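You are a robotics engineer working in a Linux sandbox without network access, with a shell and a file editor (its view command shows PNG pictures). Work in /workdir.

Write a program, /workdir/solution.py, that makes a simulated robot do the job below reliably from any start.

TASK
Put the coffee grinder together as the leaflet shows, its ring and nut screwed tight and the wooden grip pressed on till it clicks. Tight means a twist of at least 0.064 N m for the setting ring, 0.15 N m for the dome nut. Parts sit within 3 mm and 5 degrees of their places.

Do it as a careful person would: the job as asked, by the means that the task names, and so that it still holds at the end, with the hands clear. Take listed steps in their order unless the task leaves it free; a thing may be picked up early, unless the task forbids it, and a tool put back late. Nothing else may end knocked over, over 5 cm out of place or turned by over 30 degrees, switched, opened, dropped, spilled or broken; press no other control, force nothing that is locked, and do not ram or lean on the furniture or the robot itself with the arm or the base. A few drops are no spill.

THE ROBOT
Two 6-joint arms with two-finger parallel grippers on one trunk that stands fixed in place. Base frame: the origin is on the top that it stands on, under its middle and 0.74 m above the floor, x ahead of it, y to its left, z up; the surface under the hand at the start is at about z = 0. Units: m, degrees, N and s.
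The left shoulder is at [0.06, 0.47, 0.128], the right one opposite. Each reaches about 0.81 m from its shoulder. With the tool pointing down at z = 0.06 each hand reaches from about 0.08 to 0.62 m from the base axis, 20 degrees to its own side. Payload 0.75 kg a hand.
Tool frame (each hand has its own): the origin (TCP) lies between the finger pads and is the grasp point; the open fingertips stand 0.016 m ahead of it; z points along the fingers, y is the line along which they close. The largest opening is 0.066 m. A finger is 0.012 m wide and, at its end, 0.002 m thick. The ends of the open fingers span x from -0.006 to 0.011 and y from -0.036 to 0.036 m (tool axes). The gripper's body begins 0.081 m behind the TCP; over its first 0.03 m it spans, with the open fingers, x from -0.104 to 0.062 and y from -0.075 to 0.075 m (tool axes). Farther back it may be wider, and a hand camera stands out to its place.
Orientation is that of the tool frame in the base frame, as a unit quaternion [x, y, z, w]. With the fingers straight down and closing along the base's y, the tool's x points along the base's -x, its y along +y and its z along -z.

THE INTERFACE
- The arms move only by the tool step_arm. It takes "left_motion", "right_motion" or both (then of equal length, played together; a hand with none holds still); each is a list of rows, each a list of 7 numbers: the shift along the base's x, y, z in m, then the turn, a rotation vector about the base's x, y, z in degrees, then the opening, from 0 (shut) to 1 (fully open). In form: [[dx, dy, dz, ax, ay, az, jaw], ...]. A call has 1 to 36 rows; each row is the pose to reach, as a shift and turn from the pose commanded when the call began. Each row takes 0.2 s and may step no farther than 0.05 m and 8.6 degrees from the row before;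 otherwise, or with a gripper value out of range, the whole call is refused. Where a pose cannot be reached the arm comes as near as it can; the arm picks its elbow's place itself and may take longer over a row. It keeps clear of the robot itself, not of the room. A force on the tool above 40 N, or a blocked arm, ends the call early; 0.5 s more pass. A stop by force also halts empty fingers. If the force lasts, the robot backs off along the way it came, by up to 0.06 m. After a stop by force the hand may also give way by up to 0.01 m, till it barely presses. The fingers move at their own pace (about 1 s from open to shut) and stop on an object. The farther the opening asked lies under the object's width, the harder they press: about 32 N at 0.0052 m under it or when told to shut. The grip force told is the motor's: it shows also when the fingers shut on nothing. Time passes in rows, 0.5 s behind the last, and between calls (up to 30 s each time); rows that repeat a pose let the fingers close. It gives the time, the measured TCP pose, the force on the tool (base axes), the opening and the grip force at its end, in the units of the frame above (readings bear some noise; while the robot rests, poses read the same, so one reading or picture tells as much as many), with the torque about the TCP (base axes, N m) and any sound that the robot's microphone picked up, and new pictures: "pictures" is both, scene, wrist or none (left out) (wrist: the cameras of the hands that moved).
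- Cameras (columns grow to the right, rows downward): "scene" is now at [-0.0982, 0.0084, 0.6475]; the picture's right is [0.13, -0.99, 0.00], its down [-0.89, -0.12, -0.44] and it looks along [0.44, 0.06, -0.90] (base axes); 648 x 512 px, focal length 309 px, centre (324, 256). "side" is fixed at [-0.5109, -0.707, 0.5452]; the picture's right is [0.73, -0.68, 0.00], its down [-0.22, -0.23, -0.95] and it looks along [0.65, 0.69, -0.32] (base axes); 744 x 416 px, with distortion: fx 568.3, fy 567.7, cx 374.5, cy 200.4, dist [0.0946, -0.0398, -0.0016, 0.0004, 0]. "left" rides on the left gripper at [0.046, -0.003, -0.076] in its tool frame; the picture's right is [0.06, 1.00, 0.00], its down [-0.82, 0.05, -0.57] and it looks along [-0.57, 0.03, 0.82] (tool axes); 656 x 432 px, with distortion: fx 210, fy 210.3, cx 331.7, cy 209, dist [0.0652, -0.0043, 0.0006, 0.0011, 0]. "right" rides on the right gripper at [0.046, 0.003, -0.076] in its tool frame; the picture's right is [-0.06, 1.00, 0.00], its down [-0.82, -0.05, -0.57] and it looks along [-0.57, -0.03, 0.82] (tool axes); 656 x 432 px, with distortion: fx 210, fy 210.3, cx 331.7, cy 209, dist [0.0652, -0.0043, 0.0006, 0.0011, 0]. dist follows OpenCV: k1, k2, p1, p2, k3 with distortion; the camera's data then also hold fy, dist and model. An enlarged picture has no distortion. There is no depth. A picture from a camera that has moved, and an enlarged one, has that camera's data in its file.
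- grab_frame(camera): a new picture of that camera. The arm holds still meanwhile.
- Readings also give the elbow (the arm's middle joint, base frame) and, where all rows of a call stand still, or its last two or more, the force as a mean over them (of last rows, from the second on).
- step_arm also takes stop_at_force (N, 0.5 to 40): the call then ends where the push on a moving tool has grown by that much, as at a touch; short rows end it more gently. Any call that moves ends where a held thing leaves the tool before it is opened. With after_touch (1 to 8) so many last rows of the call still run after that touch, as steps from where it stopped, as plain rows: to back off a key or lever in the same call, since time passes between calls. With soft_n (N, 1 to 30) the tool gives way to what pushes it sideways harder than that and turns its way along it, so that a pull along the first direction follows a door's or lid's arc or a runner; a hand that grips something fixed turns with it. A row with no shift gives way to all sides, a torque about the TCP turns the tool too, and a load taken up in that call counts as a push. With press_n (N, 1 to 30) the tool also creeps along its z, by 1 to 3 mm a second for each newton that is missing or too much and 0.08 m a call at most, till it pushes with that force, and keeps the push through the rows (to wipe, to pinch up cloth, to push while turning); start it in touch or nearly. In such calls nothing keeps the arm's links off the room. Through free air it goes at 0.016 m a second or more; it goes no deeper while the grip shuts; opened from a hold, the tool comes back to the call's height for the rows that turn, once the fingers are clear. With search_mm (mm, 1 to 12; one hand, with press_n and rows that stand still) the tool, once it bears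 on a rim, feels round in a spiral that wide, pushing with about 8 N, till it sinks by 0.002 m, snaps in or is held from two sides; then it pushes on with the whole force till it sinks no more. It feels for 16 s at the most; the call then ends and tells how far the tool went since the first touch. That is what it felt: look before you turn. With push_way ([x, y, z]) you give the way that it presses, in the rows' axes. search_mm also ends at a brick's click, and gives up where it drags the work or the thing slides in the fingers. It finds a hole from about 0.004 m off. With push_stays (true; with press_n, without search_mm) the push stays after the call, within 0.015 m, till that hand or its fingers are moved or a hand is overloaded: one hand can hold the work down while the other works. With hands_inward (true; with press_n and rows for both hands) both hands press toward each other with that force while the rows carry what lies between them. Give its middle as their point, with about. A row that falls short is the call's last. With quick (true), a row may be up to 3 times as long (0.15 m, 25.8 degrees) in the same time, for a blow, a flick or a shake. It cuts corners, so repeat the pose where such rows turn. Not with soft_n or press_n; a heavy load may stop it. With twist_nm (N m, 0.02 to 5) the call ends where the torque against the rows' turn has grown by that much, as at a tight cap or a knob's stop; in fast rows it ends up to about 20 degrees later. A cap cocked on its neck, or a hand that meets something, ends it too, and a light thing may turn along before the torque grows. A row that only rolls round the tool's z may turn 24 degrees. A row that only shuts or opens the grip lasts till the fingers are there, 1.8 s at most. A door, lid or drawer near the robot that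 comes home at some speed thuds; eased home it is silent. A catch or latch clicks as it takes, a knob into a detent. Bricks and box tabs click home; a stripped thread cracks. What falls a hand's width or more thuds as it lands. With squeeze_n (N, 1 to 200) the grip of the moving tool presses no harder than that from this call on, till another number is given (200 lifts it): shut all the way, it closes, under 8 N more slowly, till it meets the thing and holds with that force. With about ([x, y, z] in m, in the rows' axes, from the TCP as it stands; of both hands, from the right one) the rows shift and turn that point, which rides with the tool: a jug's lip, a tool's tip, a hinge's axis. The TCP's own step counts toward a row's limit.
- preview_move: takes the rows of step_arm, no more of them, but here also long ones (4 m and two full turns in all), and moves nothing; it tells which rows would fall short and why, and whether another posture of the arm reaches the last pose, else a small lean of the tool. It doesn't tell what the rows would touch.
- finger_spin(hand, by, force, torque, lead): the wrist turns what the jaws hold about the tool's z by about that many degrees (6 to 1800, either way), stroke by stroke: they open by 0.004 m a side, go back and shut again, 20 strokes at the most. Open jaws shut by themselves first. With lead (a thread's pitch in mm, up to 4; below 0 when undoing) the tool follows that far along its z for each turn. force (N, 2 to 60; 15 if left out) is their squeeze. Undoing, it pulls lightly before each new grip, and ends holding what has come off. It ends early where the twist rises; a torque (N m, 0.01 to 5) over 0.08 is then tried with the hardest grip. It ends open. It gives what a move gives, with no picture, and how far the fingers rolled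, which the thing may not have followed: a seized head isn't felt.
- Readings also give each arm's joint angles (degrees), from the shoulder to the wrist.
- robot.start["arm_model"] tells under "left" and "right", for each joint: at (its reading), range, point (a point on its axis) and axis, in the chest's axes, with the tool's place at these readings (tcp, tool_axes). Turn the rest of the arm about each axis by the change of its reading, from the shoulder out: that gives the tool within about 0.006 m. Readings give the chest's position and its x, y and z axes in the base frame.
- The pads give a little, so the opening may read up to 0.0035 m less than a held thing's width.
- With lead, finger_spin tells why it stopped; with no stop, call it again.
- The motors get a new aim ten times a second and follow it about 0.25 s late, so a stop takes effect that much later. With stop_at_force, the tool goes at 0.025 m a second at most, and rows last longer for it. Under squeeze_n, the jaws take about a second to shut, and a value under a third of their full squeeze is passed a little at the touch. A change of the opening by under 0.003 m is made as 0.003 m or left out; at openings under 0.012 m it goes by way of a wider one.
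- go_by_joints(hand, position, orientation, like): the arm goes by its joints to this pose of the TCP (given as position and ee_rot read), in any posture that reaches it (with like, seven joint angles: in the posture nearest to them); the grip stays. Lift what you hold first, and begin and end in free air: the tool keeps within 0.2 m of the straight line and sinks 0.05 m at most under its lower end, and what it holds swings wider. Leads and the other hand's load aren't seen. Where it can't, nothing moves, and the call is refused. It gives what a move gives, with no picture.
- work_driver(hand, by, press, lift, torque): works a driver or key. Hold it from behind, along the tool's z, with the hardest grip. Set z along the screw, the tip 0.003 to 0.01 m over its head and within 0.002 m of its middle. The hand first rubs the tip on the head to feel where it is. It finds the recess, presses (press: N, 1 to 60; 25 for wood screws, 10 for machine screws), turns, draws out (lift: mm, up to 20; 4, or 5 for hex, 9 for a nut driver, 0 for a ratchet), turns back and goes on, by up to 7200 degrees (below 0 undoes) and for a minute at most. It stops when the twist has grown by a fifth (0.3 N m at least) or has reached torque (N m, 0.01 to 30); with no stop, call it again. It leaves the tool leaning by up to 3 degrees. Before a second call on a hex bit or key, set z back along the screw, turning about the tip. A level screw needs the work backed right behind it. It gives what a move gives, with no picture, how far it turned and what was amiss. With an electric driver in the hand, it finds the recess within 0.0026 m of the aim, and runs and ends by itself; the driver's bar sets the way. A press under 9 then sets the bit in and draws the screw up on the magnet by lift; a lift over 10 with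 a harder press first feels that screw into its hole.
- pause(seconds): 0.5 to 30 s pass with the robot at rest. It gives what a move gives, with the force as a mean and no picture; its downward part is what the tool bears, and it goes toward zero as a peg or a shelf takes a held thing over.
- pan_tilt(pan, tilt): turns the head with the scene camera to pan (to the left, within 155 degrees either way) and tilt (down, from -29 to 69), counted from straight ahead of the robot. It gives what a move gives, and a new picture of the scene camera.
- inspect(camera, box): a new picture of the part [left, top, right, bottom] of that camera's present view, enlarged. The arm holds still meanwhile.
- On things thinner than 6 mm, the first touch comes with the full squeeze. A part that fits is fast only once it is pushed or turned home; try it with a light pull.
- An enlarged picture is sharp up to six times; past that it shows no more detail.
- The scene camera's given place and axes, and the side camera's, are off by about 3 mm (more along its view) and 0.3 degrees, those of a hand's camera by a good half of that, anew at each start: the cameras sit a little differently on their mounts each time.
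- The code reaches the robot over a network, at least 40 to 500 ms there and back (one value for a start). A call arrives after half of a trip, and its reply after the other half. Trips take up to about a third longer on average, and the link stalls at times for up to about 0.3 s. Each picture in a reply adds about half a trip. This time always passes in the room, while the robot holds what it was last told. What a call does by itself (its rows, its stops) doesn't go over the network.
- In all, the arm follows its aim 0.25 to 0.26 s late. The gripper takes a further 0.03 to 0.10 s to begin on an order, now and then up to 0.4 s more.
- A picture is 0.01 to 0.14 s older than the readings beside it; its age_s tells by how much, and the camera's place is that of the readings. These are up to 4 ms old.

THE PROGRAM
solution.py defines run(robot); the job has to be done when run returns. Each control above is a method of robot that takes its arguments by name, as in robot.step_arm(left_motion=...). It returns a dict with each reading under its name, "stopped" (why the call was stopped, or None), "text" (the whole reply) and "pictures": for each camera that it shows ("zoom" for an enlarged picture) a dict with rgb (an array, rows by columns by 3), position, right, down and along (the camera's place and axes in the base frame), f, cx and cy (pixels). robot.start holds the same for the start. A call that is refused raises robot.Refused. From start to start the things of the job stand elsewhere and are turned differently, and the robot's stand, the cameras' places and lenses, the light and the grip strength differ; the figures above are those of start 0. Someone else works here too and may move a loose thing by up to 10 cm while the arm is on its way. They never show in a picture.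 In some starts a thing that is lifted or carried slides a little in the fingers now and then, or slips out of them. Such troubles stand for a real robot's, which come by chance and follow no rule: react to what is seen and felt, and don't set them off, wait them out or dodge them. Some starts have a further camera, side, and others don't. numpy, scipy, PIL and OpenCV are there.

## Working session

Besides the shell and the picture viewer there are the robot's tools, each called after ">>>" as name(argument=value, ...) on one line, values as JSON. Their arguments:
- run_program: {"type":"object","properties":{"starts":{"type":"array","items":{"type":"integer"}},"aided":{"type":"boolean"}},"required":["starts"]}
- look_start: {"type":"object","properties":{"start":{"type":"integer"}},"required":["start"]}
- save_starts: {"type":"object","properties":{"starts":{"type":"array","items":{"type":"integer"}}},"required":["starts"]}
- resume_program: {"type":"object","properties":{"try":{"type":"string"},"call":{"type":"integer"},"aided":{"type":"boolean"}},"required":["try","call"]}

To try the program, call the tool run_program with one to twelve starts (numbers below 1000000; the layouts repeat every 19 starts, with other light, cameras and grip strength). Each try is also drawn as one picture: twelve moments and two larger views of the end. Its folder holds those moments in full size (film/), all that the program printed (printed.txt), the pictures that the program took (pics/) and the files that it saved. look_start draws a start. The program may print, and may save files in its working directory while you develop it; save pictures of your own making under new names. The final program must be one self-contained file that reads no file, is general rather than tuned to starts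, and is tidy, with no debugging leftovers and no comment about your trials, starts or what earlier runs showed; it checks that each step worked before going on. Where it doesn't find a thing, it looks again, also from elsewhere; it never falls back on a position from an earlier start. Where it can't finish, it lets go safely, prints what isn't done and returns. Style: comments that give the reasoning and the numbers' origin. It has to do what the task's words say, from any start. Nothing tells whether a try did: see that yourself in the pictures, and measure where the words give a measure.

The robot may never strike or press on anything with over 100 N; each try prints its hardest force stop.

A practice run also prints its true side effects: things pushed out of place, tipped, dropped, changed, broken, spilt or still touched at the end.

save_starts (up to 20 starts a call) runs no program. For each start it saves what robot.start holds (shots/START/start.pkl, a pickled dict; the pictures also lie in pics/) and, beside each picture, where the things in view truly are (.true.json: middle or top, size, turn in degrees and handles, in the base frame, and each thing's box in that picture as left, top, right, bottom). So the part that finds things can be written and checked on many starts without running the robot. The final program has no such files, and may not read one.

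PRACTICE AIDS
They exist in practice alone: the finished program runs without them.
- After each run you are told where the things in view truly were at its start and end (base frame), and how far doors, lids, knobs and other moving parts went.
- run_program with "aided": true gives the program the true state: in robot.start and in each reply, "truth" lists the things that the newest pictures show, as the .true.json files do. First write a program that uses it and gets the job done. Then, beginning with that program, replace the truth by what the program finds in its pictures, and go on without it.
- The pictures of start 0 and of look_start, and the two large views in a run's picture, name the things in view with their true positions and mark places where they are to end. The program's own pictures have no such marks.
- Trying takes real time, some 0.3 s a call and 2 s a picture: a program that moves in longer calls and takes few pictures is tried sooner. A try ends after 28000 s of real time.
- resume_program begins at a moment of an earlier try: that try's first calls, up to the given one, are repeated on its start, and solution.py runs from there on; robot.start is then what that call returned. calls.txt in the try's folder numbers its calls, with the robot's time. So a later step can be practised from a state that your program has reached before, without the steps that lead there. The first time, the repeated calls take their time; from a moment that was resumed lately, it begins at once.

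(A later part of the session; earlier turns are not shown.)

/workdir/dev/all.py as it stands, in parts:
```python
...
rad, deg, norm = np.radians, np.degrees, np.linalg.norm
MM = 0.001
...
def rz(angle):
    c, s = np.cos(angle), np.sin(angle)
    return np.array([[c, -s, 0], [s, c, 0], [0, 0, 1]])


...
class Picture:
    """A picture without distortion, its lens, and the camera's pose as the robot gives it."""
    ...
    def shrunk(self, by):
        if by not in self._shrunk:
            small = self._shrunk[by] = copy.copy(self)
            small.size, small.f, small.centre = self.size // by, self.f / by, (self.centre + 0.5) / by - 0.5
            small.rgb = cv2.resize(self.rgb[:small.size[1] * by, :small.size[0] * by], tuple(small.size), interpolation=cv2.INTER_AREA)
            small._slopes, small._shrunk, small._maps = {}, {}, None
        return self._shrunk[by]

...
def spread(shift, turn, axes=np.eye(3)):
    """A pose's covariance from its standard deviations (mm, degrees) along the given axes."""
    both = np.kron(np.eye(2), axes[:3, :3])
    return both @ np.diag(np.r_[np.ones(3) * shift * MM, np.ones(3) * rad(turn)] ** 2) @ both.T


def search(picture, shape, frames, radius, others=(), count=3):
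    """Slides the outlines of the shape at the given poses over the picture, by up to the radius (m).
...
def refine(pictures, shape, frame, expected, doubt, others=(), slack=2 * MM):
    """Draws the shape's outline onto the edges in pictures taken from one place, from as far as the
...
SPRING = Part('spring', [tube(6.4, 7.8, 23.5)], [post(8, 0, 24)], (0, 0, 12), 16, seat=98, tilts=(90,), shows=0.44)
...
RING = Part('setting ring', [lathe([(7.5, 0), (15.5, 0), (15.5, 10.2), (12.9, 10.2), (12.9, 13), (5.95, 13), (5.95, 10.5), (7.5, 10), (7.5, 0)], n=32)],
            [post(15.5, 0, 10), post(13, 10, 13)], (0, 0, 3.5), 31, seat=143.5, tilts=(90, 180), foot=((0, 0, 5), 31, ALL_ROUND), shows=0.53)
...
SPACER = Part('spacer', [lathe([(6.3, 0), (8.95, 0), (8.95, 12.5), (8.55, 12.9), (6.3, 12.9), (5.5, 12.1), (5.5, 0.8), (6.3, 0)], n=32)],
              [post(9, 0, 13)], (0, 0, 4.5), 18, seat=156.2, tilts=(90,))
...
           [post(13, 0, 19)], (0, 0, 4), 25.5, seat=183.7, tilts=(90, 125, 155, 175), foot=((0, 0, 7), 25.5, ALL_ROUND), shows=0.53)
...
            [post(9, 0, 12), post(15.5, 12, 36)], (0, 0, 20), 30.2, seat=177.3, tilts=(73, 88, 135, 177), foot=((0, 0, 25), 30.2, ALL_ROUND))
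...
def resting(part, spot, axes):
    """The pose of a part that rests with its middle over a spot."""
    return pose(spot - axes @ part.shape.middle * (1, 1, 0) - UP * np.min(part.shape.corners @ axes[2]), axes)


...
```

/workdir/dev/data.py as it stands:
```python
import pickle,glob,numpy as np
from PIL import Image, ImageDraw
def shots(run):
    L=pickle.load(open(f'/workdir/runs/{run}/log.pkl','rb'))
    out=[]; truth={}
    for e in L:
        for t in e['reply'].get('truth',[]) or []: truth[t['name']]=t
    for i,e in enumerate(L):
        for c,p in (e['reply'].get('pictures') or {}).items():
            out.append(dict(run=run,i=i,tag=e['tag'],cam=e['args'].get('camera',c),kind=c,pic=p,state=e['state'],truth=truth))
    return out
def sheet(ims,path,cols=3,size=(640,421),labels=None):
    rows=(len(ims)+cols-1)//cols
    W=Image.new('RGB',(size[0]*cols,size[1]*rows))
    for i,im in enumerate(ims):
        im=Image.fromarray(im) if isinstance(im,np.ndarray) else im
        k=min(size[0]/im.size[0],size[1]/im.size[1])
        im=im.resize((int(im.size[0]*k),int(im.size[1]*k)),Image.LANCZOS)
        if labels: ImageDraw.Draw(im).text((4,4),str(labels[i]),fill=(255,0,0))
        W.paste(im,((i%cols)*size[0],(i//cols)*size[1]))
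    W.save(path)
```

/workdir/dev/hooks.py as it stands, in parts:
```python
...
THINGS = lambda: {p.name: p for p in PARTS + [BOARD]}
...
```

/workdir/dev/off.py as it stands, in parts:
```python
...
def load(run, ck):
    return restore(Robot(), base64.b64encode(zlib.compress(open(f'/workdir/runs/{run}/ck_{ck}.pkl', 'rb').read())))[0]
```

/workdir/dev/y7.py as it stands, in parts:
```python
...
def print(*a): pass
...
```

```bash
cd /workdir/runs/034_start118; cat pics/001_zoom.json | cut -c1-400; echo; awk 'index($0,"[662|997]    place"){f=1} f' log.txt | head -14 | cut -c1-160; python3 - <<'EOF'
import json,glob,numpy as np
for f in sorted(glob.glob('pics/*.json')):
    j=json.load(open(f)); p=np.array(j['position']); a=np.array(j['along'])
    if 'zoom' in f and p[2]<0.4 and a[2]<-0.2:
        hit=p+a*(0.01-p[2])/a[2]
        if np.linalg.norm(hit[:2]-(0.449,0.045))<0.03: print(f,p.round(3),end=' | ')
EOF
```

```text
{"position": [0.2778, 0.1402, 0.3387], "right": [-0.0577, 0.9983, 0.0093], "down": [0.8207, 0.0421, 0.5698], "along": [0.5684, 0.0404, -0.8217], "f": 696.0, "cx": 328.9, "cy": 343.6, "age_s": 0.108}

[662|997]    place [444.  45.  10.] {dome nut}
[664|1018]   move r n=35 at [419.1   0.7  77.5] miss [-0.8 -1.5 -2. ] [-0.2  0.1 -0. ] F [2.1, 1.5, 0.0] w 65.7
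[667|1031]   move r n=35 at [ 228.4 -671.8  301.9] miss [-0.9  0.5  2.8] [-0.4 -0.3 -0.1] F [2.6, -2.6, 3.3] w 65.7
[669|1041]   move l n=32 at [419.1  84.8  81.8] miss [-0.8 -2.2  2.2] [-0.1 -0.2 -0.2] F [-1.1, 1.5, -0.2] w 66.0
[670|1041]    again dome nut tilt 175 0.57 -> 0.55 False
[671|1041]    again dome nut tilt 0 0.56 -> 0.52 False
[672|1041]    again dome nut tilt 125 0.48 -> 0.35 False
[672|1041] -- look_closely
[672|1041]    place [281. -60.  10.] {dome nut}
[674|1051]   move l n=32 at [233.  678.6 296.3] miss [ 1.8  1.1 -1.6] [0.1 0.  0.1] F [2.1, 1.3, 2.7] w 66.0
[676|1061]   move r n=31 at [ 256.6 -102.    82.8] miss [-0.1  0.7  2.8] [ 0.  -0.1  0.1] F [0.1, 1.1, 1.8] w 65.7
[677|1061] -- look_closely
[677|1061]    place [ 483. -552.   12.] {dome nut}
[679|1070]   move r n=29 at [ 397.9 -501.5  150.3] miss [-0.   1.1 -1.6] [0.1 0.2 0.1] F [2.3, -1.0, 0.4] w 65.7
```

```bash
cd /workdir/runs/034_start118; ls pics | tail -3; ls pics | wc -l; grep -n "^class Part" -A32 ../../dev/src/30_parts.py; grep -n "^NUT\|^GRIP" -A4 ../../dev/src/30_parts.py; sed -n '/    def fit/,/    def look/p' ../../dev/src/60_cell.py
```

```text
953_zoom.png
954_zoom.json
954_zoom.png
866
80:class Part:
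81-    """A thing's look and bulk, and how it is held: the point that comes between the fingertips, its
82-    width there, and the ways that the hand may face (degrees from the part's x; any, if none are given).
83-    Its seat is the height of its foot over the body's when it has been put on. After a fall it may rest at
84-    one of its tilts, which follow from its shape. Foot is how it is held upside down, and edges are
85-    holds off its middle, for when a hand has no room for the usual one. Shows is the least share
86-    of its outline that is found from near by; coils, knurls and bright metal hide much of it."""
87-
88-    def __init__(self, name, solids, blocks, hold=(0, 0, 0), width=0, facings=ALL_ROUND, repeats=0, seat=0, tilts=(), foot=None, edges=(), shows=0.6):
89-        self.name, self.shape, self.blocks, self.shows = name, Shape(*solids), np.array(blocks), shows
90-        self.holds = [Hold(np.array(each[0]) * MM, each[1] * MM, rad(each[2])) for each in ((hold, width, facings), foot or (hold, width, facings), *edges)]
91-        (self.hold, self.width, self.facings), self.foot, *self.edges = self.holds
92-        self.seat = seat * MM
93-        self.repeats = repeats  # how often it looks the same in one turn; 0 for a round part
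94-        self.yaws = np.linspace(0, 2 * np.pi, repeats or 24, endpoint=False)
95-        corners = np.unique(np.round(self.shape.corners / (4 * MM)), axis=0, return_index=True)[1]
96-        self.hull = self.shape.corners[corners[::1 + len(corners) // 120]]
97-        self.height = self.shape.size[2]
98-        self.tilts = rad([0, *tilts])
99-        self.stances = [(rx if self.shape.size[0] > self.shape.size[1] + MM else ry)(tilt) for tilt in self.tilts]
100-
101-    def width_at(self, grasp):
102-        return min(self.holds, key=lambda hold: norm(hold.point - apply(grasp, GRIP_POINT))).width
103-
104-    def __repr__(self):
105-        return self.name
106-
107-
108-BODY = Part('grinder body', body_solids(), [block(-60, 60, -60, 60, 0, 12), block(-56, 56, -56, 56, 0, 89), post(3, 89, 98, y=40), post(3, 89, 98, y=-40)],
109-            (0, 40, 80), 32, (0, 180), repeats=1)
110-DRAWER = Part('grounds drawer', drawer_solids(), [block(-27, 27, -30, 57, 0, 34), block(-30, 30, -36, -30, 0, 41), block(-9, 9, -57, -36, 13, 31)],
111-              (0, -2, 28), 53.7, (90, -90), repeats=1, seat=12, edges=[((x, -30.8, 28.5), 10.8, (0, 180)) for x in (-15, 15)], shows=0.55)
112-BURR = Part('ring burr', burr_solids(), [post(23, 0, 24), block(-29.5, 29.5, -4, 4, 0, 8.5)], (0, 0, 17.5), 46,
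127:NUT = Part('dome nut', [lathe([(0, 9), (3.3, 9), (3.3, 0), (12.75, 0), (12.75, 11.5), (10.9, 11.5), (9.6, 15.9), (5, 18), (0, 19)], n=32)],
128-           [post(13, 0, 19)], (0, 0, 4), 25.5, seat=183.7, tilts=(90, 125, 155, 175), foot=((0, 0, 7), 25.5, ALL_ROUND), shows=0.53)
129:GRIP = Part('wooden grip', [lathe([(0, 17), (4, 17), (4, 0), (8.95, 0), (8.2, 10.8), (12.8, 15.8), (14.9, 18.9), (15.15, 27.1), (14.4, 28.8), (8, 35), (0, 36)], n=32)],
130-            [post(9, 0, 12), post(15.5, 12, 36)], (0, 0, 20), 30.2, seat=177.3, tilts=(73, 88, 135, 177), foot=((0, 0, 25), 30.2, ALL_ROUND))
131-BOARD = Part('parts board', board_solids(), [block(-55, 55, -110, 110, 0, 8), post(15, 8, 29, 25, 80), post(4.5, 8, 24, -30, 80), post(8, 8, 18, -30, 20),
132-                                             post(4.5, 8, 28, -30, 20), block(10, 40, -7, 1, 8, 16), block(10, 40, -84, -76, 8, 16)], repeats=1)
133-PARTS = [BODY, DRAWER, BURR, SHAFT, SPRING, HOPPER, RING, WASHER, SPACER, CRANK, NUT, GRIP]
    def fit(self, arm, picture, part, least=0.45):
        """Fits a part in a picture, as far from its expected pose as the doubt allows. Gives the share of
        its outline that was found and the fitted pose, and learns from the fit if the share is at least as given."""
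        eye, joints = self.eye(arm, picture), self.joints_at(arm, picture)

        def view(values):
            return inv(eye(values)) @ self.frame_of(part, values, joints)

        expected, doubt = self.belief.expect(view)
        if picture.f[0] / norm(apply(expected, part.shape.middle)) > 7 / MM:  # finer than the shapes are known
            picture = picture.shrunk(2)
        slop = spread(0.03, 0.03) if self.carriers[part] is arm else spread(0.2, 0.1)
        doubt = doubt + slop
        others = self.in_front(part, eye(self.belief.values), joints)
        ray, axis = unit(expected[:3, 3]), expected[:3, 2]
        depth = np.sqrt(ray @ doubt[:3, :3] @ ray)
        aside = np.sqrt(max(np.trace(doubt[:3, :3]) - depth ** 2, 0) / 2)
        turn = np.sqrt(axis @ doubt[3:, 3:] @ axis)
        tilt = np.sqrt(max(np.trace(doubt[3:, 3:]) - turn ** 2, 0) / 2)
        slack = np.clip(3 * (aside + max(tilt, turn * bool(part.repeats)) * part.shape.reach), 0.7 * MM, 1.2 * MM + 0.05 * part.shape.reach)
        starts = [expected]
        if aside > 0.4 * MM:
            depths = steps_within(2.5 * depth, 0.05 * norm(expected[:3, 3]))
            turns = steps_within(min(2.5 * turn, np.pi / part.repeats), min(rad(12), 3 * MM / norm(part.shape.size[:2] / 2))) if part.repeats else [0]
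            guesses = [shifted(expected @ pose(axes=rz(angle)), ray * further) for further in depths for angle in turns]
            starts += [frame for _, frame in search(picture, part.shape, guesses, 3.5 * aside + MM, others)]
        fits = []
        for start in starts:
            frame, score, told = refine([picture], part.shape, start, expected, doubt, others, slack)
            step = gap(expected, frame)
            surprise = step @ np.linalg.solve(doubt, step)
            fits.append((score - max(surprise - 12, 0) / 100, frame, told, np.linalg.solve(doubt, step), surprise))
        score, frame, told, pull, surprise = max(fits, key=lambda item: item[0])
        self.last_fit = (arm, picture, part, frame, expected, others, score, surprise, aside)
        if score >= least:
            self.belief.learn(view, frame, told, pull, slop)
        return score, eye(self.belief.values) @ frame

    def look(self, arm, part, least=0.45):
```

```bash
cd /workdir/runs/034_start118; cat > ../../dev/pv.py <<'EOF'
import json,glob,sys,numpy as np
sys.path.insert(0,'/workdir/dev')
from PIL import Image
from data import sheet
# pv.py RUN x y z [first] [n]: zooms of hand cameras that have the point near their middle
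run=glob.glob('/workdir/runs/'+sys.argv[1])[0]; P=np.array([float(v) for v in sys.argv[2:5]])/1000; first=int(sys.argv[5]) if len(sys.argv)>5 else 0; n=int(sys.argv[6]) if len(sys.argv)>6 else 8
F=[]
for f in sorted(glob.glob(run+'/pics/*_zoom.json'),key=lambda f:int(f.split('/')[-1].split('_')[0])):
    k=int(f.split('/')[-1].split('_')[0]); j=json.load(open(f)); d=P-j['position']; z=d@j['along']
    if k<first or z<0.01 or j['position'][2]>0.5: continue
    u,v=j['cx']+j['f']*(d@j['right'])/z,j['cy']+j['f']*(d@j['down'])/z; im=Image.open(f[:-4]+'png')
    if 0.15<u/im.width<0.85 and 0.15<v/im.height<0.85 and j['f']/z>2000: F.append((k,im))
print([k for k,_ in F]); F=F[:n]
sheet([im for _,im in F],'/workdir/pics/a.png',4,(460,310),[str(k) for k,_ in F])
EOF
python3 ../../dev/pv.py 034_start118 449 45 10 660 8
```

```text
[711, 716, 717, 718, 736, 739, 760, 763, 788, 791, 809, 812, 833, 836, 851, 854, 946, 951, 952, 953, 954]
```

View /workdir/pics/a.png

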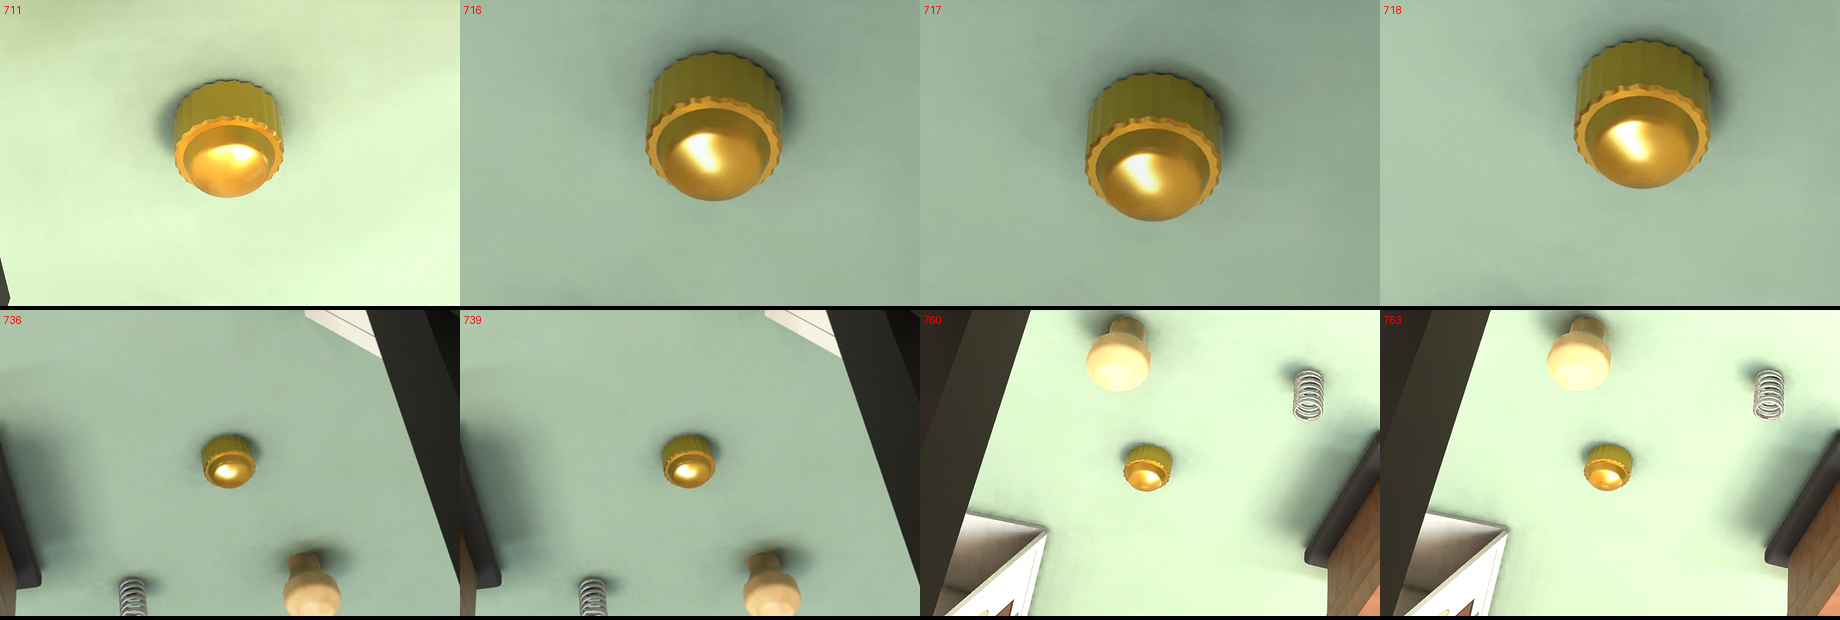

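```bash
cd /workdir/dev; sed -n '/^class Picture/,/^def /p' src/20_vis.py | head -60; sed -n '/^def refine/,/^def /p' src/20_vis.py; sed -n '/^def search/,$p' src/20_vis.py | head -12; head -20 off.py
```

```text
class Picture:
    """A picture without distortion, its lens, and the camera's pose as the robot gives it."""

    def __init__(self, data):
        self.rgb = np.ascontiguousarray(data['rgb'])
        self.f = np.array([data['f'], data.get('fy', data['f'])], float)
        self.centre = np.array([data['cx'], data['cy']], float) - PIXEL_ORIGIN
        if 'dist' in data:
            lens = np.array([[self.f[0], 0, self.centre[0]], [0, self.f[1], self.centre[1]], [0, 0, 1]])
            self.rgb = cv2.undistort(self.rgb, lens, np.array(data['dist'], float))
        axes = np.column_stack([data['right'], data['down'], data['along']])
        self.pose = pose(data['position'], Rotation.from_matrix(axes).as_matrix())
        self.size = np.array(self.rgb.shape[1::-1])
        self._slopes, self._shrunk, self._maps = {}, {}, None

    def pixels(self, points):
        """Where points given in the camera's frame show."""
        return points[..., :2] / np.maximum(points[..., 2:], 1e-4) * self.f + self.centre

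    def inside(self, pixels, margin=0):
        return ((pixels >= margin) & (pixels <= self.size - 1 - margin)).all(axis=-1)

    def slopes(self, blur):
        """The colours' change per pixel along x and y. The root lifts dark edges to match bright ones."""
        if blur not in self._slopes:
            tone = cv2.GaussianBlur(np.sqrt(self.rgb.astype(np.float32) + 12), (0, 0), blur)
            self._slopes[blur] = [cv2.Scharr(tone, cv2.CV_32F, *axis) * (blur / 32) for axis in ((1, 0), (0, 1))]
        return self._slopes[blur]

    def edge_strength(self, pixels, normals, blur):
        """How sharply the colour changes across given lines at given pixels, less any change along them."""
        grid = pixels.astype(np.float32)
        gx, gy = (cv2.remap(g, grid[..., 0], grid[..., 1], cv2.INTER_LINEAR) for g in self.slopes(blur))
        nx, ny = normals[:, None, :1].astype(np.float32), normals[:, None, 1:].astype(np.float32)
        return np.maximum(norm(gx * nx + gy * ny, axis=-1) - 1.5 * norm(gy * nx - gx * ny, axis=-1), 0)

    def shrunk(self, by):
        if by not in self._shrunk:
            small = self._shrunk[by] = copy.copy(self)
            small.size, small.f, small.centre = self.size // by, self.f / by, (self.centre + 0.5) / by - 0.5
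            small.rgb = cv2.resize(self.rgb[:small.size[1] * by, :small.size[0] * by], tuple(small.size), interpolation=cv2.INTER_AREA)
            small._slopes, small._shrunk, small._maps = {}, {}, None
        return self._shrunk[by]

    def edge_maps(self):
        """For eight directions, where an edge runs that way, spread by a pixel. The mean of the
        surroundings is taken off, so that print and wood grain don't fit everything."""
        if self._maps is None:
            gx, gy = self.slopes(0.8)
            xx, xy, yy = (np.sum(a * b, axis=2) for a, b in ((gx, gx), (gx, gy), (gy, gy)))
            self._maps = []
            for angle in np.arange(8) * np.pi / 8:
                c, s = np.cos(angle), np.sin(angle)
                across = np.maximum(c * c * xx + 2 * c * s * xy + s * s * yy, 0)
                strength = np.maximum(np.sqrt(across) - 1.3 * np.sqrt(np.maximum(xx + yy - across, 0)), 0)
                clear = strength / (strength + 2 * EDGE_FLOOR)
                clear = cv2.GaussianBlur(cv2.dilate(clear, np.ones((3, 3))), (0, 0), 0.6) + clear
                self._maps.append((clear - 0.7 * cv2.blur(clear, (15, 15))).astype(np.float32))
            self._maps = np.array(self._maps)
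        return self._maps
def refine(pictures, shape, frame, expected, doubt, others=(), slack=2 * MM):
    """Draws the shape's outline onto the edges in pictures taken from one place, from as far as the
    slack (m), while the expected pose pulls on it as its covariance says.
    Gives the pose, the share of the outline that lies on an edge, and what the pictures add to the
    inverse covariance."""
    prior = np.linalg.inv(doubt)
    scales = [p.f[0] / apply(frame, shape.middle)[2] for p in pictures]
    while True:
        last = slack * max(scales) <= 2.5
        outlines = [Outline(p, shape, frame, others) for p in pictures]
        outlines = [(o, max(slack * scale, 2.5)) for o, scale in zip(outlines, scales) if len(o.points) > 8]
        if not outlines:
            return frame, 0.0, np.zeros((6, 6))
        for _ in range(3):
            told, pull, on_edge = np.zeros((6, 6)), np.zeros(6), []
            for outline, radius in outlines:
                seen, distance, weight, gain = outline.match(frame, radius, 0.8 if radius < 5 else 1.5 if radius < 12 else 3.0)
                slope = np.hstack([gain, np.cross(seen - frame[:3, 3], gain)])
                on_edge.append(weight * (np.abs(distance) < 1.5))
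                # Neighbouring points err together, so a whole outline counts as some 40 readings.
                noise = (0.25 * radius) ** 2 + (SHAPE_ERROR * max(scales)) ** 2
                weight = weight / (1 + (distance / (0.3 * radius)) ** 2) / noise * min(1, 40 / len(weight))
                told += slope.T @ (weight[:, None] * slope)
                pull += slope.T @ (weight * distance)
            frame = nudged(frame, np.linalg.solve(told + prior, pull + prior @ gap(frame, expected)))
        if last:
            return frame, np.concatenate(on_edge).mean(), told
        slack /= 2
def search(picture, shape, frames, radius, others=(), count=3):
    """Slides the outlines of the shape at the given poses over the picture, by up to the radius (m).
    Gives the best places as (score, pose)."""
    found = []
    for frame in frames:
        middle = apply(frame, shape.middle)
        scale = picture.f[0] / middle[2]
        small = picture.shrunk(int(max(1, min(scale * shape.reach / 22, scale * 1.5 * MM))))
        outline = Outline(small, shape, frame, others, step=1.5, most=120)
        if len(outline.points) < 12:
            continue
        _, pixels, normals = outline.project(frame)
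# offline: load source + hooks, restore a checkpoint
import sys, glob, base64, zlib, os
src = '\n\n'.join(open(f).read() for f in sorted(glob.glob('/workdir/dev/src/*.py')))
exec(compile(src, 'all.py', 'exec')); open('/workdir/dev/all.py', 'w').write(src)
os.makedirs('/tmp/off', exist_ok=True); os.chdir('/tmp/off')
exec(open('/workdir/dev/hooks.py').read())
class Robot:
    class Refused(Exception): pass
def load(run, ck):
    return restore(Robot(), base64.b64encode(zlib.compress(open(f'/workdir/runs/{run}/ck_{ck}.pkl', 'rb').read())))[0]
```

```bash
cd /workdir/dev; cat > d8.py <<'EOF'
exec(open('/workdir/dev/off.py').read())
import collections
def fits(run):
    with open(run + '/fits.pkl', 'rb') as f:
        while True:
            try: yield pickle.load(f)
            except EOFError: return
def pic_of(d):
    p = Picture(dict(rgb=cv2.imdecode(np.frombuffer(d['jpg'], np.uint8), 1)[..., ::-1], f=d['f'][0], cx=0, cy=0, right=(1, 0, 0), down=(0, 1, 0), along=(0, 0, 1), position=(0, 0, 0)))
    p.centre = d['centre']; return p
R = collections.defaultdict(list)
for run in sorted(glob.glob('/workdir/runs/033_*')):
    seen = set()
    for d in fits(run):
        part = THINGS().get(d['part'])
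        if part not in (NUT, RING, SPRING, GRIP, SPACER) or d['held'] or '_s_' in d['name'] or part in seen: continue
        F = d['frame']; scale = d['f'][0] / norm(F[:3, 3]) * MM
        if not 3.5 < scale < 7 or norm(F[:3, 3]) < 0.11: continue
        seen.add(part); P = pic_of(d); row = [scale]
        for by in (1, 2):
            p = P.shrunk(by) if by > 1 else P
            dbt = spread([3, 3, 3], [1, 1, 1])
            good = refine([p], part.shape, F, F, dbt, (), 1.5 * MM)[1]; bad = [0]
            for st in part.stances[1:]:
                cands = [F @ resting(part, np.zeros(3), rz(y) @ st) for y in rad(np.arange(0, 360, 20))]
                for _, fr in search(P, part.shape, cands, 0.012)[:2]:
                    bad.append(refine([p], part.shape, fr, fr, spread([3, 3, 3], [3, 3, 4]), (), 1.5 * MM)[1])
            row += [good, max(bad)]
        R[part].append(row)
for p, v in R.items():
    v = np.array(v); print(p, len(v), 'scale %.1f' % v[:, 0].mean(), '| full good mean/min %.2f %.2f bad %.2f margin min %.2f' % (v[:, 1].mean(), v[:, 1].min(), v[:, 2].mean(), (v[:, 1] - v[:, 2]).min()), '| half %.2f %.2f bad %.2f margin min %.2f' % (v[:, 3].mean(), v[:, 3].min(), v[:, 4].mean(), (v[:, 3] - v[:, 4]).min()))
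EOF
timeout 500 python3 d8.py
```

```text
dome nut 11 scale 4.0 | full good mean/min 0.67 0.62 bad 0.69 margin min -0.14 | half 0.81 0.66 bad 0.79 margin min -0.09
spring 11 scale 4.1 | full good mean/min 0.68 0.02 bad 0.41 margin min -0.09 | half 0.79 0.02 bad 0.52 margin min -0.09
setting ring 11 scale 4.0 | full good mean/min 0.78 0.64 bad 0.47 margin min 0.05 | half 0.85 0.78 bad 0.55 margin min 0.15
spacer 11 scale 4.5 | full good mean/min 0.87 0.71 bad 0.42 margin min 0.32 | half 0.85 0.77 bad 0.56 margin min 0.17
wooden grip 11 scale 4.5 | full good mean/min 0.85 0.66 bad 0.42 margin min 0.31 | half 0.91 0.84 bad 0.59 margin min 0.16
```

```bash
cd /workdir/runs; awk 'index($0,"===== shaft 4"){f=1} f' 034_start114/log.txt | grep -v "fit .* body\|fit .* ring burr\|-- lower" | sed -n 14,75p | cut -c1-128; cd ../dev; sed -n '/^def body_solids/,/^def drawer/p' src/30_parts.py; grep -n "^SHAFT" -A4 src/30_parts.py
```

```text
[276|414]   fit left burr shaft 0.64 chi 0 sd 4.4 d [ 0.8 -1.   0.1] [ 0.5 -0.9  2. ] f0276_9_l_shaft.jpg
[277|416]   move l n=6 at [328.2  52.2 217.3] miss [ 0.2 -0.3  0.1] [-0.1  0.   0.2] F [1.5, -4.4, 1.3] w 9.1
[278|416]   fit left burr shaft 0.63 chi 0 sd 3.3 d [-0.1  0.2  0. ] [-0.1 -0.3  0.3] f0278_0_l_shaft.jpg
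[281|416]   fit scene burr shaft 0.72 chi 1 sd 0.4 d [-0.3 -0.2 -0.3] [ 0.  -0.2 -0.3] f0281_3_s_shaft.jpg
[282|418]   move l n=2 at [320.4  71.7 207. ] miss [ 0.1 -0.2 -1.7] [0.2 0.1 0.3] F [3.8, -6.2, 2.0] w 9.1
[283|420]   move l n=3 at [319.6  72.5 186.5] miss [-0.8  0.7  0.8] [-0.1 -0.1 -0.1] F [-0.6, 1.0, -3.4] w 9.1
[284|421]   move l n=1 at [320.1  72.  185.7] miss [-0.3  0.2 -0.1] [ 0.1 -0.1 -0.2] F [1.6, -3.0, -0.4] w 9.1
[285|423]   move l n=1 at [319.5  72.9 179.8] miss [-0.8  1.  -0.9] [0.2 0.1 0.1] F [-2.8, 4.8, -5.4] w 9.1
[286|424]   move l n=1 at [319.5  71.  177. ] miss [-0.9 -0.7  1.4] [-0.2 -0.1 -0.2] F [1.1, -1.5, 1.4] w 9.1
[287|426]   move l n=2 at [319.6  70.4 176.9] miss [-0.9 -1.2  6.3] [-0.6 -0.4 -0.2] F [2.0, -5.2, 6.6] w 9.1
[287|426]    lowered to 21.4
[288|429]   move l n=13 at [320.6  72.2 177. ] miss [-1.3 -0.2  3.2] [-0.6 -0.4 -0.2] F [2.6, -4.7, 4.1] w 9.1
[289|431]   move l n=1 at [320.5  72.1 176.9] miss [0.  0.5 5. ] [-0.6 -0.4  0.1] F [-2.1, 2.1, -0.1] w 9.1
[290|432]   move l n=2 at [320.5  69.8 175.8] miss [-0.1 -1.7  9. ] [-1.2 -0.8 -0.1] F [1.4, -4.1, 8.1] w 9.1
[290|432]    lowered to 20.3
[291|436]   move l n=13 at [320.   71.7 175.7] miss [-2.8 -1.3  3. ] [-0.4 -0.3 -0.3] F [-1.0, 0.2, -1.2] w 9.1
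[292|438]   move l n=1 at [319.8  70.4 175.6] miss [-0.7 -1.2  5. ] [-0.7 -0.3 -0.1] F [-0.1, -0.2, 2.0] w 9.1
[293|439]   move l n=2 at [320.1  69.2 174.7] miss [-0.5 -2.2  9.3] [-1.5 -0.8 -0.1] F [4.9, -6.7, 11.1] w 9.1
[293|439]    lowered to 19.3
[294|439]   fit left burr shaft 0.47 chi 14 sd 3.3 d [ 0.1 -9.8 -4.5] [ 3.8 -0.9  1.2] f0294_4_l_shaft.jpg
[295|441]   move l n=2 at [321.9  68.  181.1] miss [-0.4 -0.6  0.2] [ 0.1  0.1 -0.1] F [0.5, -2.0, -0.9] w 9.1
[296|441]   fit left burr shaft 0.51 chi 1 sd 3.4 d [ 0.4 -0.1 -1.3] [ 0.7 -0.1  0.6] f0296_5_l_shaft.jpg
[299|441]   fit scene burr shaft 0.31 chi 0 sd 0.4 d [0.1 0.2 0.3] [-0.  -0.1  0.1] f0299_8_s_shaft.jpg
[300|443]   move l n=1 at [320.6  67.4 179.5] miss [ 0.1 -0.2 -0.6] [ 0.1 -0.1 -0.1] F [0.0, -0.2, -2.3] w 9.1
[301|444]   move l n=1 at [321.3  67.2 174.8] miss [ 0.8 -0.2  0.3] [-0.3 -0.1 -0.1] F [2.9, -5.3, 1.5] w 9.1
[302|446]   move l n=1 at [321.4  66.5 174.3] miss [ 0.7 -0.9  4.9] [-0.6 -0.6 -0.1] F [4.7, -6.8, 8.7] w 9.1
[302|446]    lowered to 17.2
[303|449]   move l n=13 at [322.   67.  174.5] miss [ 0.  -1.2  3.2] [-0.4 -0.1 -0.3] F [2.6, -4.1, 2.9] w 9.1
[304|451]   move l n=1 at [321.9  66.3 174. ] miss [ 1.2 -1.1  4.7] [-0.5 -0.5  0. ] F [2.8, -4.9, 5.6] w 9.1
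[305|452]   move l n=2 at [322.6  64.6 173.4] miss [ 1.8 -2.6  9.2] [-1.2 -0.8  0. ] F [3.2, -4.3, 6.4] w 9.1
[305|452]    lowered to 16.3
[306|456]   move l n=13 at [321.4  67.8 173.7] miss [-1.4 -0.9  3.3] [-0.5 -0.2 -0.2] F [-2.3, 0.7, -2.4] w 9.1
[307|458]   move l n=1 at [321.4  66.3 173.4] miss [ 0.7 -1.   4.9] [-0.6 -0.7 -0.1] F [2.3, -4.0, 5.4] w 9.1
[308|459]   move l n=2 at [321.7  65.8 173.1] miss [ 0.9 -1.2  9.7] [-1.4 -0.9 -0.1] F [4.5, -6.4, 11.8] w 9.1
[308|459]    lowered to 15.9
[309|459]   fit left burr shaft 0.48 chi 5 sd 3.3 d [ 0.9 -7.1 -5. ] [ 3.8 -0.7  1.4] f0309_9_l_shaft.jpg
[310|461]   move l n=2 at [321.   66.1 178.4] miss [-0.6  0.1 -1. ] [-0.   0.  -0.3] F [-0.9, 0.6, -2.4] w 9.1
[311|461]   fit left burr shaft 0.44 chi 2 sd 3.4 d [ 0.2 -0.4 -2.7] [ 1.8 -0.4  0.7] f0311_0_l_shaft.jpg
[314|461]   fit scene burr shaft 0.35 chi 3 sd 0.5 d [0.3 0.7 1. ] [-0.1 -0.3  0.4] f0314_3_s_shaft.jpg
[315|463]   move l n=1 at [322.6  67.2 177.1] miss [ 0.1  0.3 -0.8] [-0.1  0.   0.2] F [-0.3, 0.2, -3.4] w 9.1
[316|464]   move l n=1 at [322.8  66.1 173.5] miss [ 0.2 -0.7  1.4] [-0.3 -0.2 -0.2] F [0.2, -2.3, 2.0] w 9.1
[317|466]   move l n=2 at [323.4  64.1 172.8] miss [ 0.7 -2.5  5.8] [-0.9 -0.5 -0. ] F [3.6, -6.8, 7.2] w 9.1
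[317|466]    lowered to 15.7
[318|470]   move l n=13 at [323.   66.4 173.2] miss [-0.9 -1.1  3.6] [-0.7 -0.2 -0.1] F [3.5, -5.4, 6.0] w 9.1
[319|471]   move l n=1 at [322.6  65.4 173. ] miss [-0.1 -1.2  4.9] [-0.8 -0.6 -0.3] F [0.0, -0.1, 2.0] w 9.1
[320|473]   move l n=2 at [323.8  63.6 172.2] miss [ 1.  -2.9  9.2] [-1.3 -0.8 -0. ] F [2.4, -3.3, 7.2] w 9.1
[320|473]    lowered to 15.1
[321|476]   move l n=13 at [323.6  66.5 172.8] miss [-1.2 -1.6  3.7] [-0.6 -0.1 -0.2] F [1.8, -4.1, 3.3] w 9.1
[322|478]   move l n=1 at [322.9  65.5 172.5] miss [ 0.2 -1.2  4.8] [-0.6 -0.4 -0.3] F [-0.1, -0.8, 2.0] w 9.1
[323|479]   move l n=2 at [323.9  64.2 171.7] miss [ 1.1 -2.3  9.1] [-1.3 -0.8 -0. ] F [0.3, -2.8, 7.1] w 9.1
[323|479]    lowered to 14.6
[324|479]   fit left burr shaft 0.49 chi 5 sd 3.3 d [ 0.5 -6.3 -6.9] [ 4.7  3.  -2.6] f0324_4_l_shaft.jpg
[325|481]   move l n=2 at [322.   65.9 176.8] miss [-0.5 -0.1 -1.4] [ 0.1 -0.  -0.2] F [1.3, -1.3, -0.7] w 9.1
[326|481]   fit left burr shaft 0.56 chi 3 sd 3.3 d [-0.1  0.1 -2.4] [ 1.7 -0.1  0.1] f0326_5_l_shaft.jpg
[329|481]   fit scene burr shaft 0.39 chi 1 sd 0.4 d [0.  0.5 0.5] [-0.1 -0.3  0.1] f0329_8_s_shaft.jpg
[330|483]   move l n=1 at [319.4  68.5 175.1] miss [-0.3  0.4 -1.6] [ 0.2 -0.1  0. ] F [0.1, -0.4, -3.2] w 9.1
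[331|484]   move l n=1 at [319.6  68.2 177.2] miss [-0.1  0.1  0.5] [ 0.1 -0.1  0. ] F [2.3, -4.3, 1.3] w 9.1
[332|486]   move l n=1 at [320.3  68.7 172.8] miss [0.7 0.6 0.6] [-0.1 -0.  -0.1] F [1.4, -2.4, -0.2] w 9.1
[333|487]   move l n=1 at [321.7  67.1 172.5] miss [ 2.  -0.8  5.3] [-0.6 -0.4  0.1] F [3.0, -2.4, 2.9] w 9.1
[333|487]    lowered to 16.5
[334|491]   move l n=13 at [320.5  68.4 172.5] miss [-0.6 -0.4  3.1] [-0.3 -0.2 -0.1] F [0.9, -1.6, 0.9] w 9.1
[335|492]   move l n=1 at [320.6  67.1 172.1] miss [ 0.8 -0.9  4.6] [-0.5 -0.5 -0.2] F [1.3, -2.8, 3.9] w 9.1
def body_solids():
    notch = np.arcsin(5 / 24)
    angles = np.r_[np.linspace(notch, np.pi / 4, 5), np.linspace(np.pi / 4, 3 * np.pi / 4, 13)[1:-1],
                   np.linspace(3 * np.pi / 4, np.pi - notch, 5)]
    half = np.r_[[(31, -5), (31, 5)], 24 * np.column_stack([np.cos(angles), np.sin(angles)])]
    pocket = np.r_[half, -half]
    edge = onto_square(pocket, 56)
    top = np.array([level(onto_square(pocket, 40), 75), level(edge, 75), level(edge, 88.8), level(pocket, 88.8),
                    level(pocket, 75), level(pocket * 0, 75)])
    rounded = np.array([(rz(k * np.pi / 2) @ ((57, 57, 0) + rz(angle) @ (3, 0, 0)))[:2] for k in range(4) for angle in rad([0, 30, 60, 90])])
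    plate = np.array([level(rounded * half / 60, z) for half, z in
                      ((0, 0), (57, 0), (58.5, 0.4), (59.6, 1.5), (60, 3), (60, 9), (59.6, 10.5), (58.5, 11.6), (57, 12), (0, 12))])
    pin = [(0, 88.8), (3, 88.8), (3, 95), (1.7, 98), (0, 98)]
    return [plate, top, slab(-48, -28.1, -48, 48, 12, 47.8), slab(28.1, 48, -48, 48, 12, 47.8), slab(-29, 29, 40, 47.9, 11, 49),
            slab(-48, 48, -48, 48, 47.8, 74.5), slab(-25, 25, -48.3, -47, 53.5, 69), lathe([(12, 75), (12, 75.2), (6.2, 75.2), (6.2, 75)], n=24),
            lathe(pin, (0, 40.1, 0), 12), lathe(pin, (0, -40.1, 0), 12)]


def drawer_solids():
114:SHAFT = Part('burr shaft', shaft_solids(), [post(5, 0, 134), post(15, 22, 44)], (0, 0, 100), 10, repeats=4, seat=54, tilts=(96,),
115-             foot=((0, 0, 56), 10, ALL_ROUND), shows=0.52)
116-SPRING = Part('spring', [tube(6.4, 7.8, 23.5)], [post(8, 0, 24)], (0, 0, 12), 16, seat=98, tilts=(90,), shows=0.44)
117-HOPPER = Part('copper hopper', hopper_solids(), [post(47, 0, 46), post(11, 32, 52), post(7, 52, 60)], (0, 0, 40), 21.6, (0, 180),
118-              repeats=2, seat=88.8, tilts=(67, 161), foot=((0, 0, 4.5), 56, (45, -45, 135, -135)), shows=0.48)
```

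```bash
cd /workdir/runs; awk 'index($0,"===== drop crank"){f=1} index($0,"checkpoint dcrank"){f=0} f' 034_start129/log.txt | grep "DROP\|place\|again\|accept \|TROUBLE\|crank: bel\|turn_up\|grasp" | cut -c1-150 | head -40; awk 'index($0,"===== drop wooden"){f=1} f' 034_start132/log.txt | grep "DROP\|place\|again\|accept \|TROUBLE\|grip: bel" | cut -c1-150 | (head -8; echo ...; tail -12);  awk 'index($0,"===== drop spring"){f=1} index($0,"checkpoint dspring"){f=0} f' 034_start115/log.txt | grep "DROP\|again\|accept \|TROUBLE\|spring: bel\|grasp" | cut -c1-150 | head -24; grep -n "^CRANK" -A3 ../dev/src/30_parts.py
```

```text
[557|1013]    grasp lean 23 facing -217
[564|1026] crank: believed [166.2 -91.2  13.9] yaw 143.5 lean 7.8 | true(564) [165.9 -89.6   0. ] yaw 144.0 tilt 8 top 0.04
[566|1028] DROP crank at row 6 [218. -49. 146.]
[591|1047]    place [221. -64.  10.] {crank}
[596|1102]    again crank tilt 116 0.72 -> 0.76 False
[597|1102]    again crank tilt 0 0.68 -> 0.68 False
[598|1102]    again crank tilt 116 0.68 -> 0.58 False
[598|1102] -- accept right hand
[598|1102]    accept crank 0.76 87 tilt 135
[599|1102] crank: believed [191.8 -88.6  22.4] yaw 32.3 lean 142.6 | true(599) [187.9 -82.8  -6. ] yaw 33.0 tilt 146 top 0.029
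[599|1102] crank: believed [191.8 -88.6  22.4] yaw 32.3 lean 142.6 | true(599) [187.9 -82.8  -6. ] yaw 33.0 tilt 146 top 0.029
[599|1102] -- turn_up crank
[599|1102] TROUBLE neither hand can stand the crank up
[614|1122] crank: believed [191.3 -89.3  22.1] yaw 32.6 lean 143.1 | true(614) [187.9 -82.8  -6. ] yaw 33.0 tilt 146 top 0.029
[614|1122] -- turn_up crank
[614|1122] TROUBLE neither hand can stand the crank up
[626|1130] crank: believed [191.3 -89.3  22.1] yaw 32.6 lean 143.2 | true(626) [187.9 -82.8  -6. ] yaw 33.0 tilt 146 top 0.029
[626|1130] -- turn_up crank
[626|1130]    grasp lean -14 facing 33
[634|1157] crank: believed [190.4 -89.   22.1] yaw 32.3 lean 143.3 | true(634) [187.9 -82.8  -6. ] yaw 33.0 tilt 144 top 0.029
[646|1178] TROUBLE the crank did not stay where it was put
[669|1192]    place [ 81. 737.  13.] {crank}
[672|1224]    again crank tilt 116 0.57 -> 0.55 False
[673|1224]    again crank tilt 116 0.56 -> 0.51 False
[673|1224]    place [-81. -69.  12.] {crank}
[678|1243]    again crank tilt 116 0.54 -> 0.51 False
[678|1243]    place [  74. -247.   12.] {crank}
[682|1257]    again crank tilt 12 0.64 -> 0.65 False
[682|1257] -- accept right hand
[682|1257]    accept crank 0.65 64 tilt 11
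[683|1257] crank: believed [ 113.2 -241.6    3.6] yaw -178.8 lean 10.6 | true(683) [ 112.9 -240.3  -17. ] yaw -179.0 tilt 170 top 0.027
[683|1257] crank: believed [ 113.2 -241.6    3.6] yaw -178.8 lean 10.6 | true(683) [ 112.9 -240.3  -17. ] yaw -179.0 tilt 170 top 0.027
[535|881] wooden grip: believed [158.8  22.    0.6] yaw -0.6 lean 0.0 | true(535) [158.  24.   0.] yaw -140.0 tilt 0 top 0.036
[537|883] DROP wooden grip at row 5 [247. -35. 193.]
[562|899]    place [ 189. -118.   15.] {wooden grip}
[570|946]    again wooden grip tilt 135 0.68 -> 0.57 False
[570|946]    place [279. -61.  10.] {wooden grip}
[572|949]    place [ 180. -446.   14.] {wooden grip}
[575|959]    place [ 180. -508.   14.] {wooden grip}
[577|963]    place [ 180. -483.   14.] {wooden grip}
...
[554|946]    grasp lean 0 facing 73
[563|962] spring: believed [ 488.1 -148.5   -0.1] yaw -1.5 lean 0.1 | true(563) [ 491. -148.    0.] yaw 30.0 tilt 0 top 0.024
[565|965] DROP spring at row 6 [283. -59. 221.]
[608|1050]    again spring tilt 90 0.49 -> 0.32 True
[631|1096]    again spring tilt 90 0.52 -> 0.51 False
[631|1096] -- accept right hand
[631|1096]    accept spring 0.51 -6 tilt 90
[632|1096] spring: believed [ 243.4 -536.8    7.6] yaw 167.6 lean 89.8 | true(632) [ 722.  576. -742.] yaw 0.0 tilt 90 top -0.722
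[632|1096] spring: believed [ 243.4 -536.8    7.6] yaw 167.6 lean 89.8 | true(632) [ 722.  576. -742.] yaw 0.0 tilt 90 top -0.722
[632|1096] TROUBLE neither hand can stand the spring up
[665|1173]    again spring tilt 90 0.66 -> 0.49 False
[665|1173] -- accept right hand
[665|1173]    accept spring 0.49 -27 tilt 88
[666|1173] spring: believed [ 229.6 -530.7    7.5] yaw 89.9 lean 88.3 | true(666) [ 722.  576. -742.] yaw 0.0 tilt 90 top -0.722
[731|1345]    again spring tilt 90 0.48 -> 0.3 True
[750|1378]    again spring tilt 90 0.45 -> 0.45 False
[750|1378] -- accept left hand
[750|1378]    accept spring 0.45 -20 tilt 90
[751|1378] spring: believed [115.1 662.1   8. ] yaw 33.7 lean 89.6 | true(751) [ 722.  576. -742.] yaw 0.0 tilt 90 top -0.722
[751|1378] spring: believed [115.1 662.1   8. ] yaw 33.7 lean 89.6 | true(751) [ 722.  576. -742.] yaw 0.0 tilt 90 top -0.722
[751|1378] TROUBLE neither hand can stand the spring up
[764|1398] spring: believed [115.1 662.1   8. ] yaw 33.6 lean 89.6 | true(764) [ 722.  576. -742.] yaw 0.0 tilt 90 top -0.722
[764|1398] TROUBLE neither hand can stand the spring up
[775|1413] spring: believed [115.  662.1   8. ] yaw 33.5 lean 89.6 | true(775) [ 722.  576. -742.] yaw 0.0 tilt 90 top -0.722
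125:CRANK = Part('crank', crank_solids(), [post(12, 0, 8), block(0, 85, -5.5, 5.5, 0, 8), post(11, 0, 8, x=85), post(3.5, 8, 25, x=85)],
126-             (40, 0, 3), 11, (0, 180), repeats=1, seat=169.3, tilts=(90, -90, 116, -116))
127-NUT = Part('dome nut', [lathe([(0, 9), (3.3, 9), (3.3, 0), (12.75, 0), (12.75, 11.5), (10.9, 11.5), (9.6, 15.9), (5, 18), (0, 19)], n=32)],
128-           [post(13, 0, 19)], (0, 0, 4), 25.5, seat=183.7, tilts=(90, 125, 155, 175), foot=((0, 0, 7), 25.5, ALL_ROUND), shows=0.53)
```

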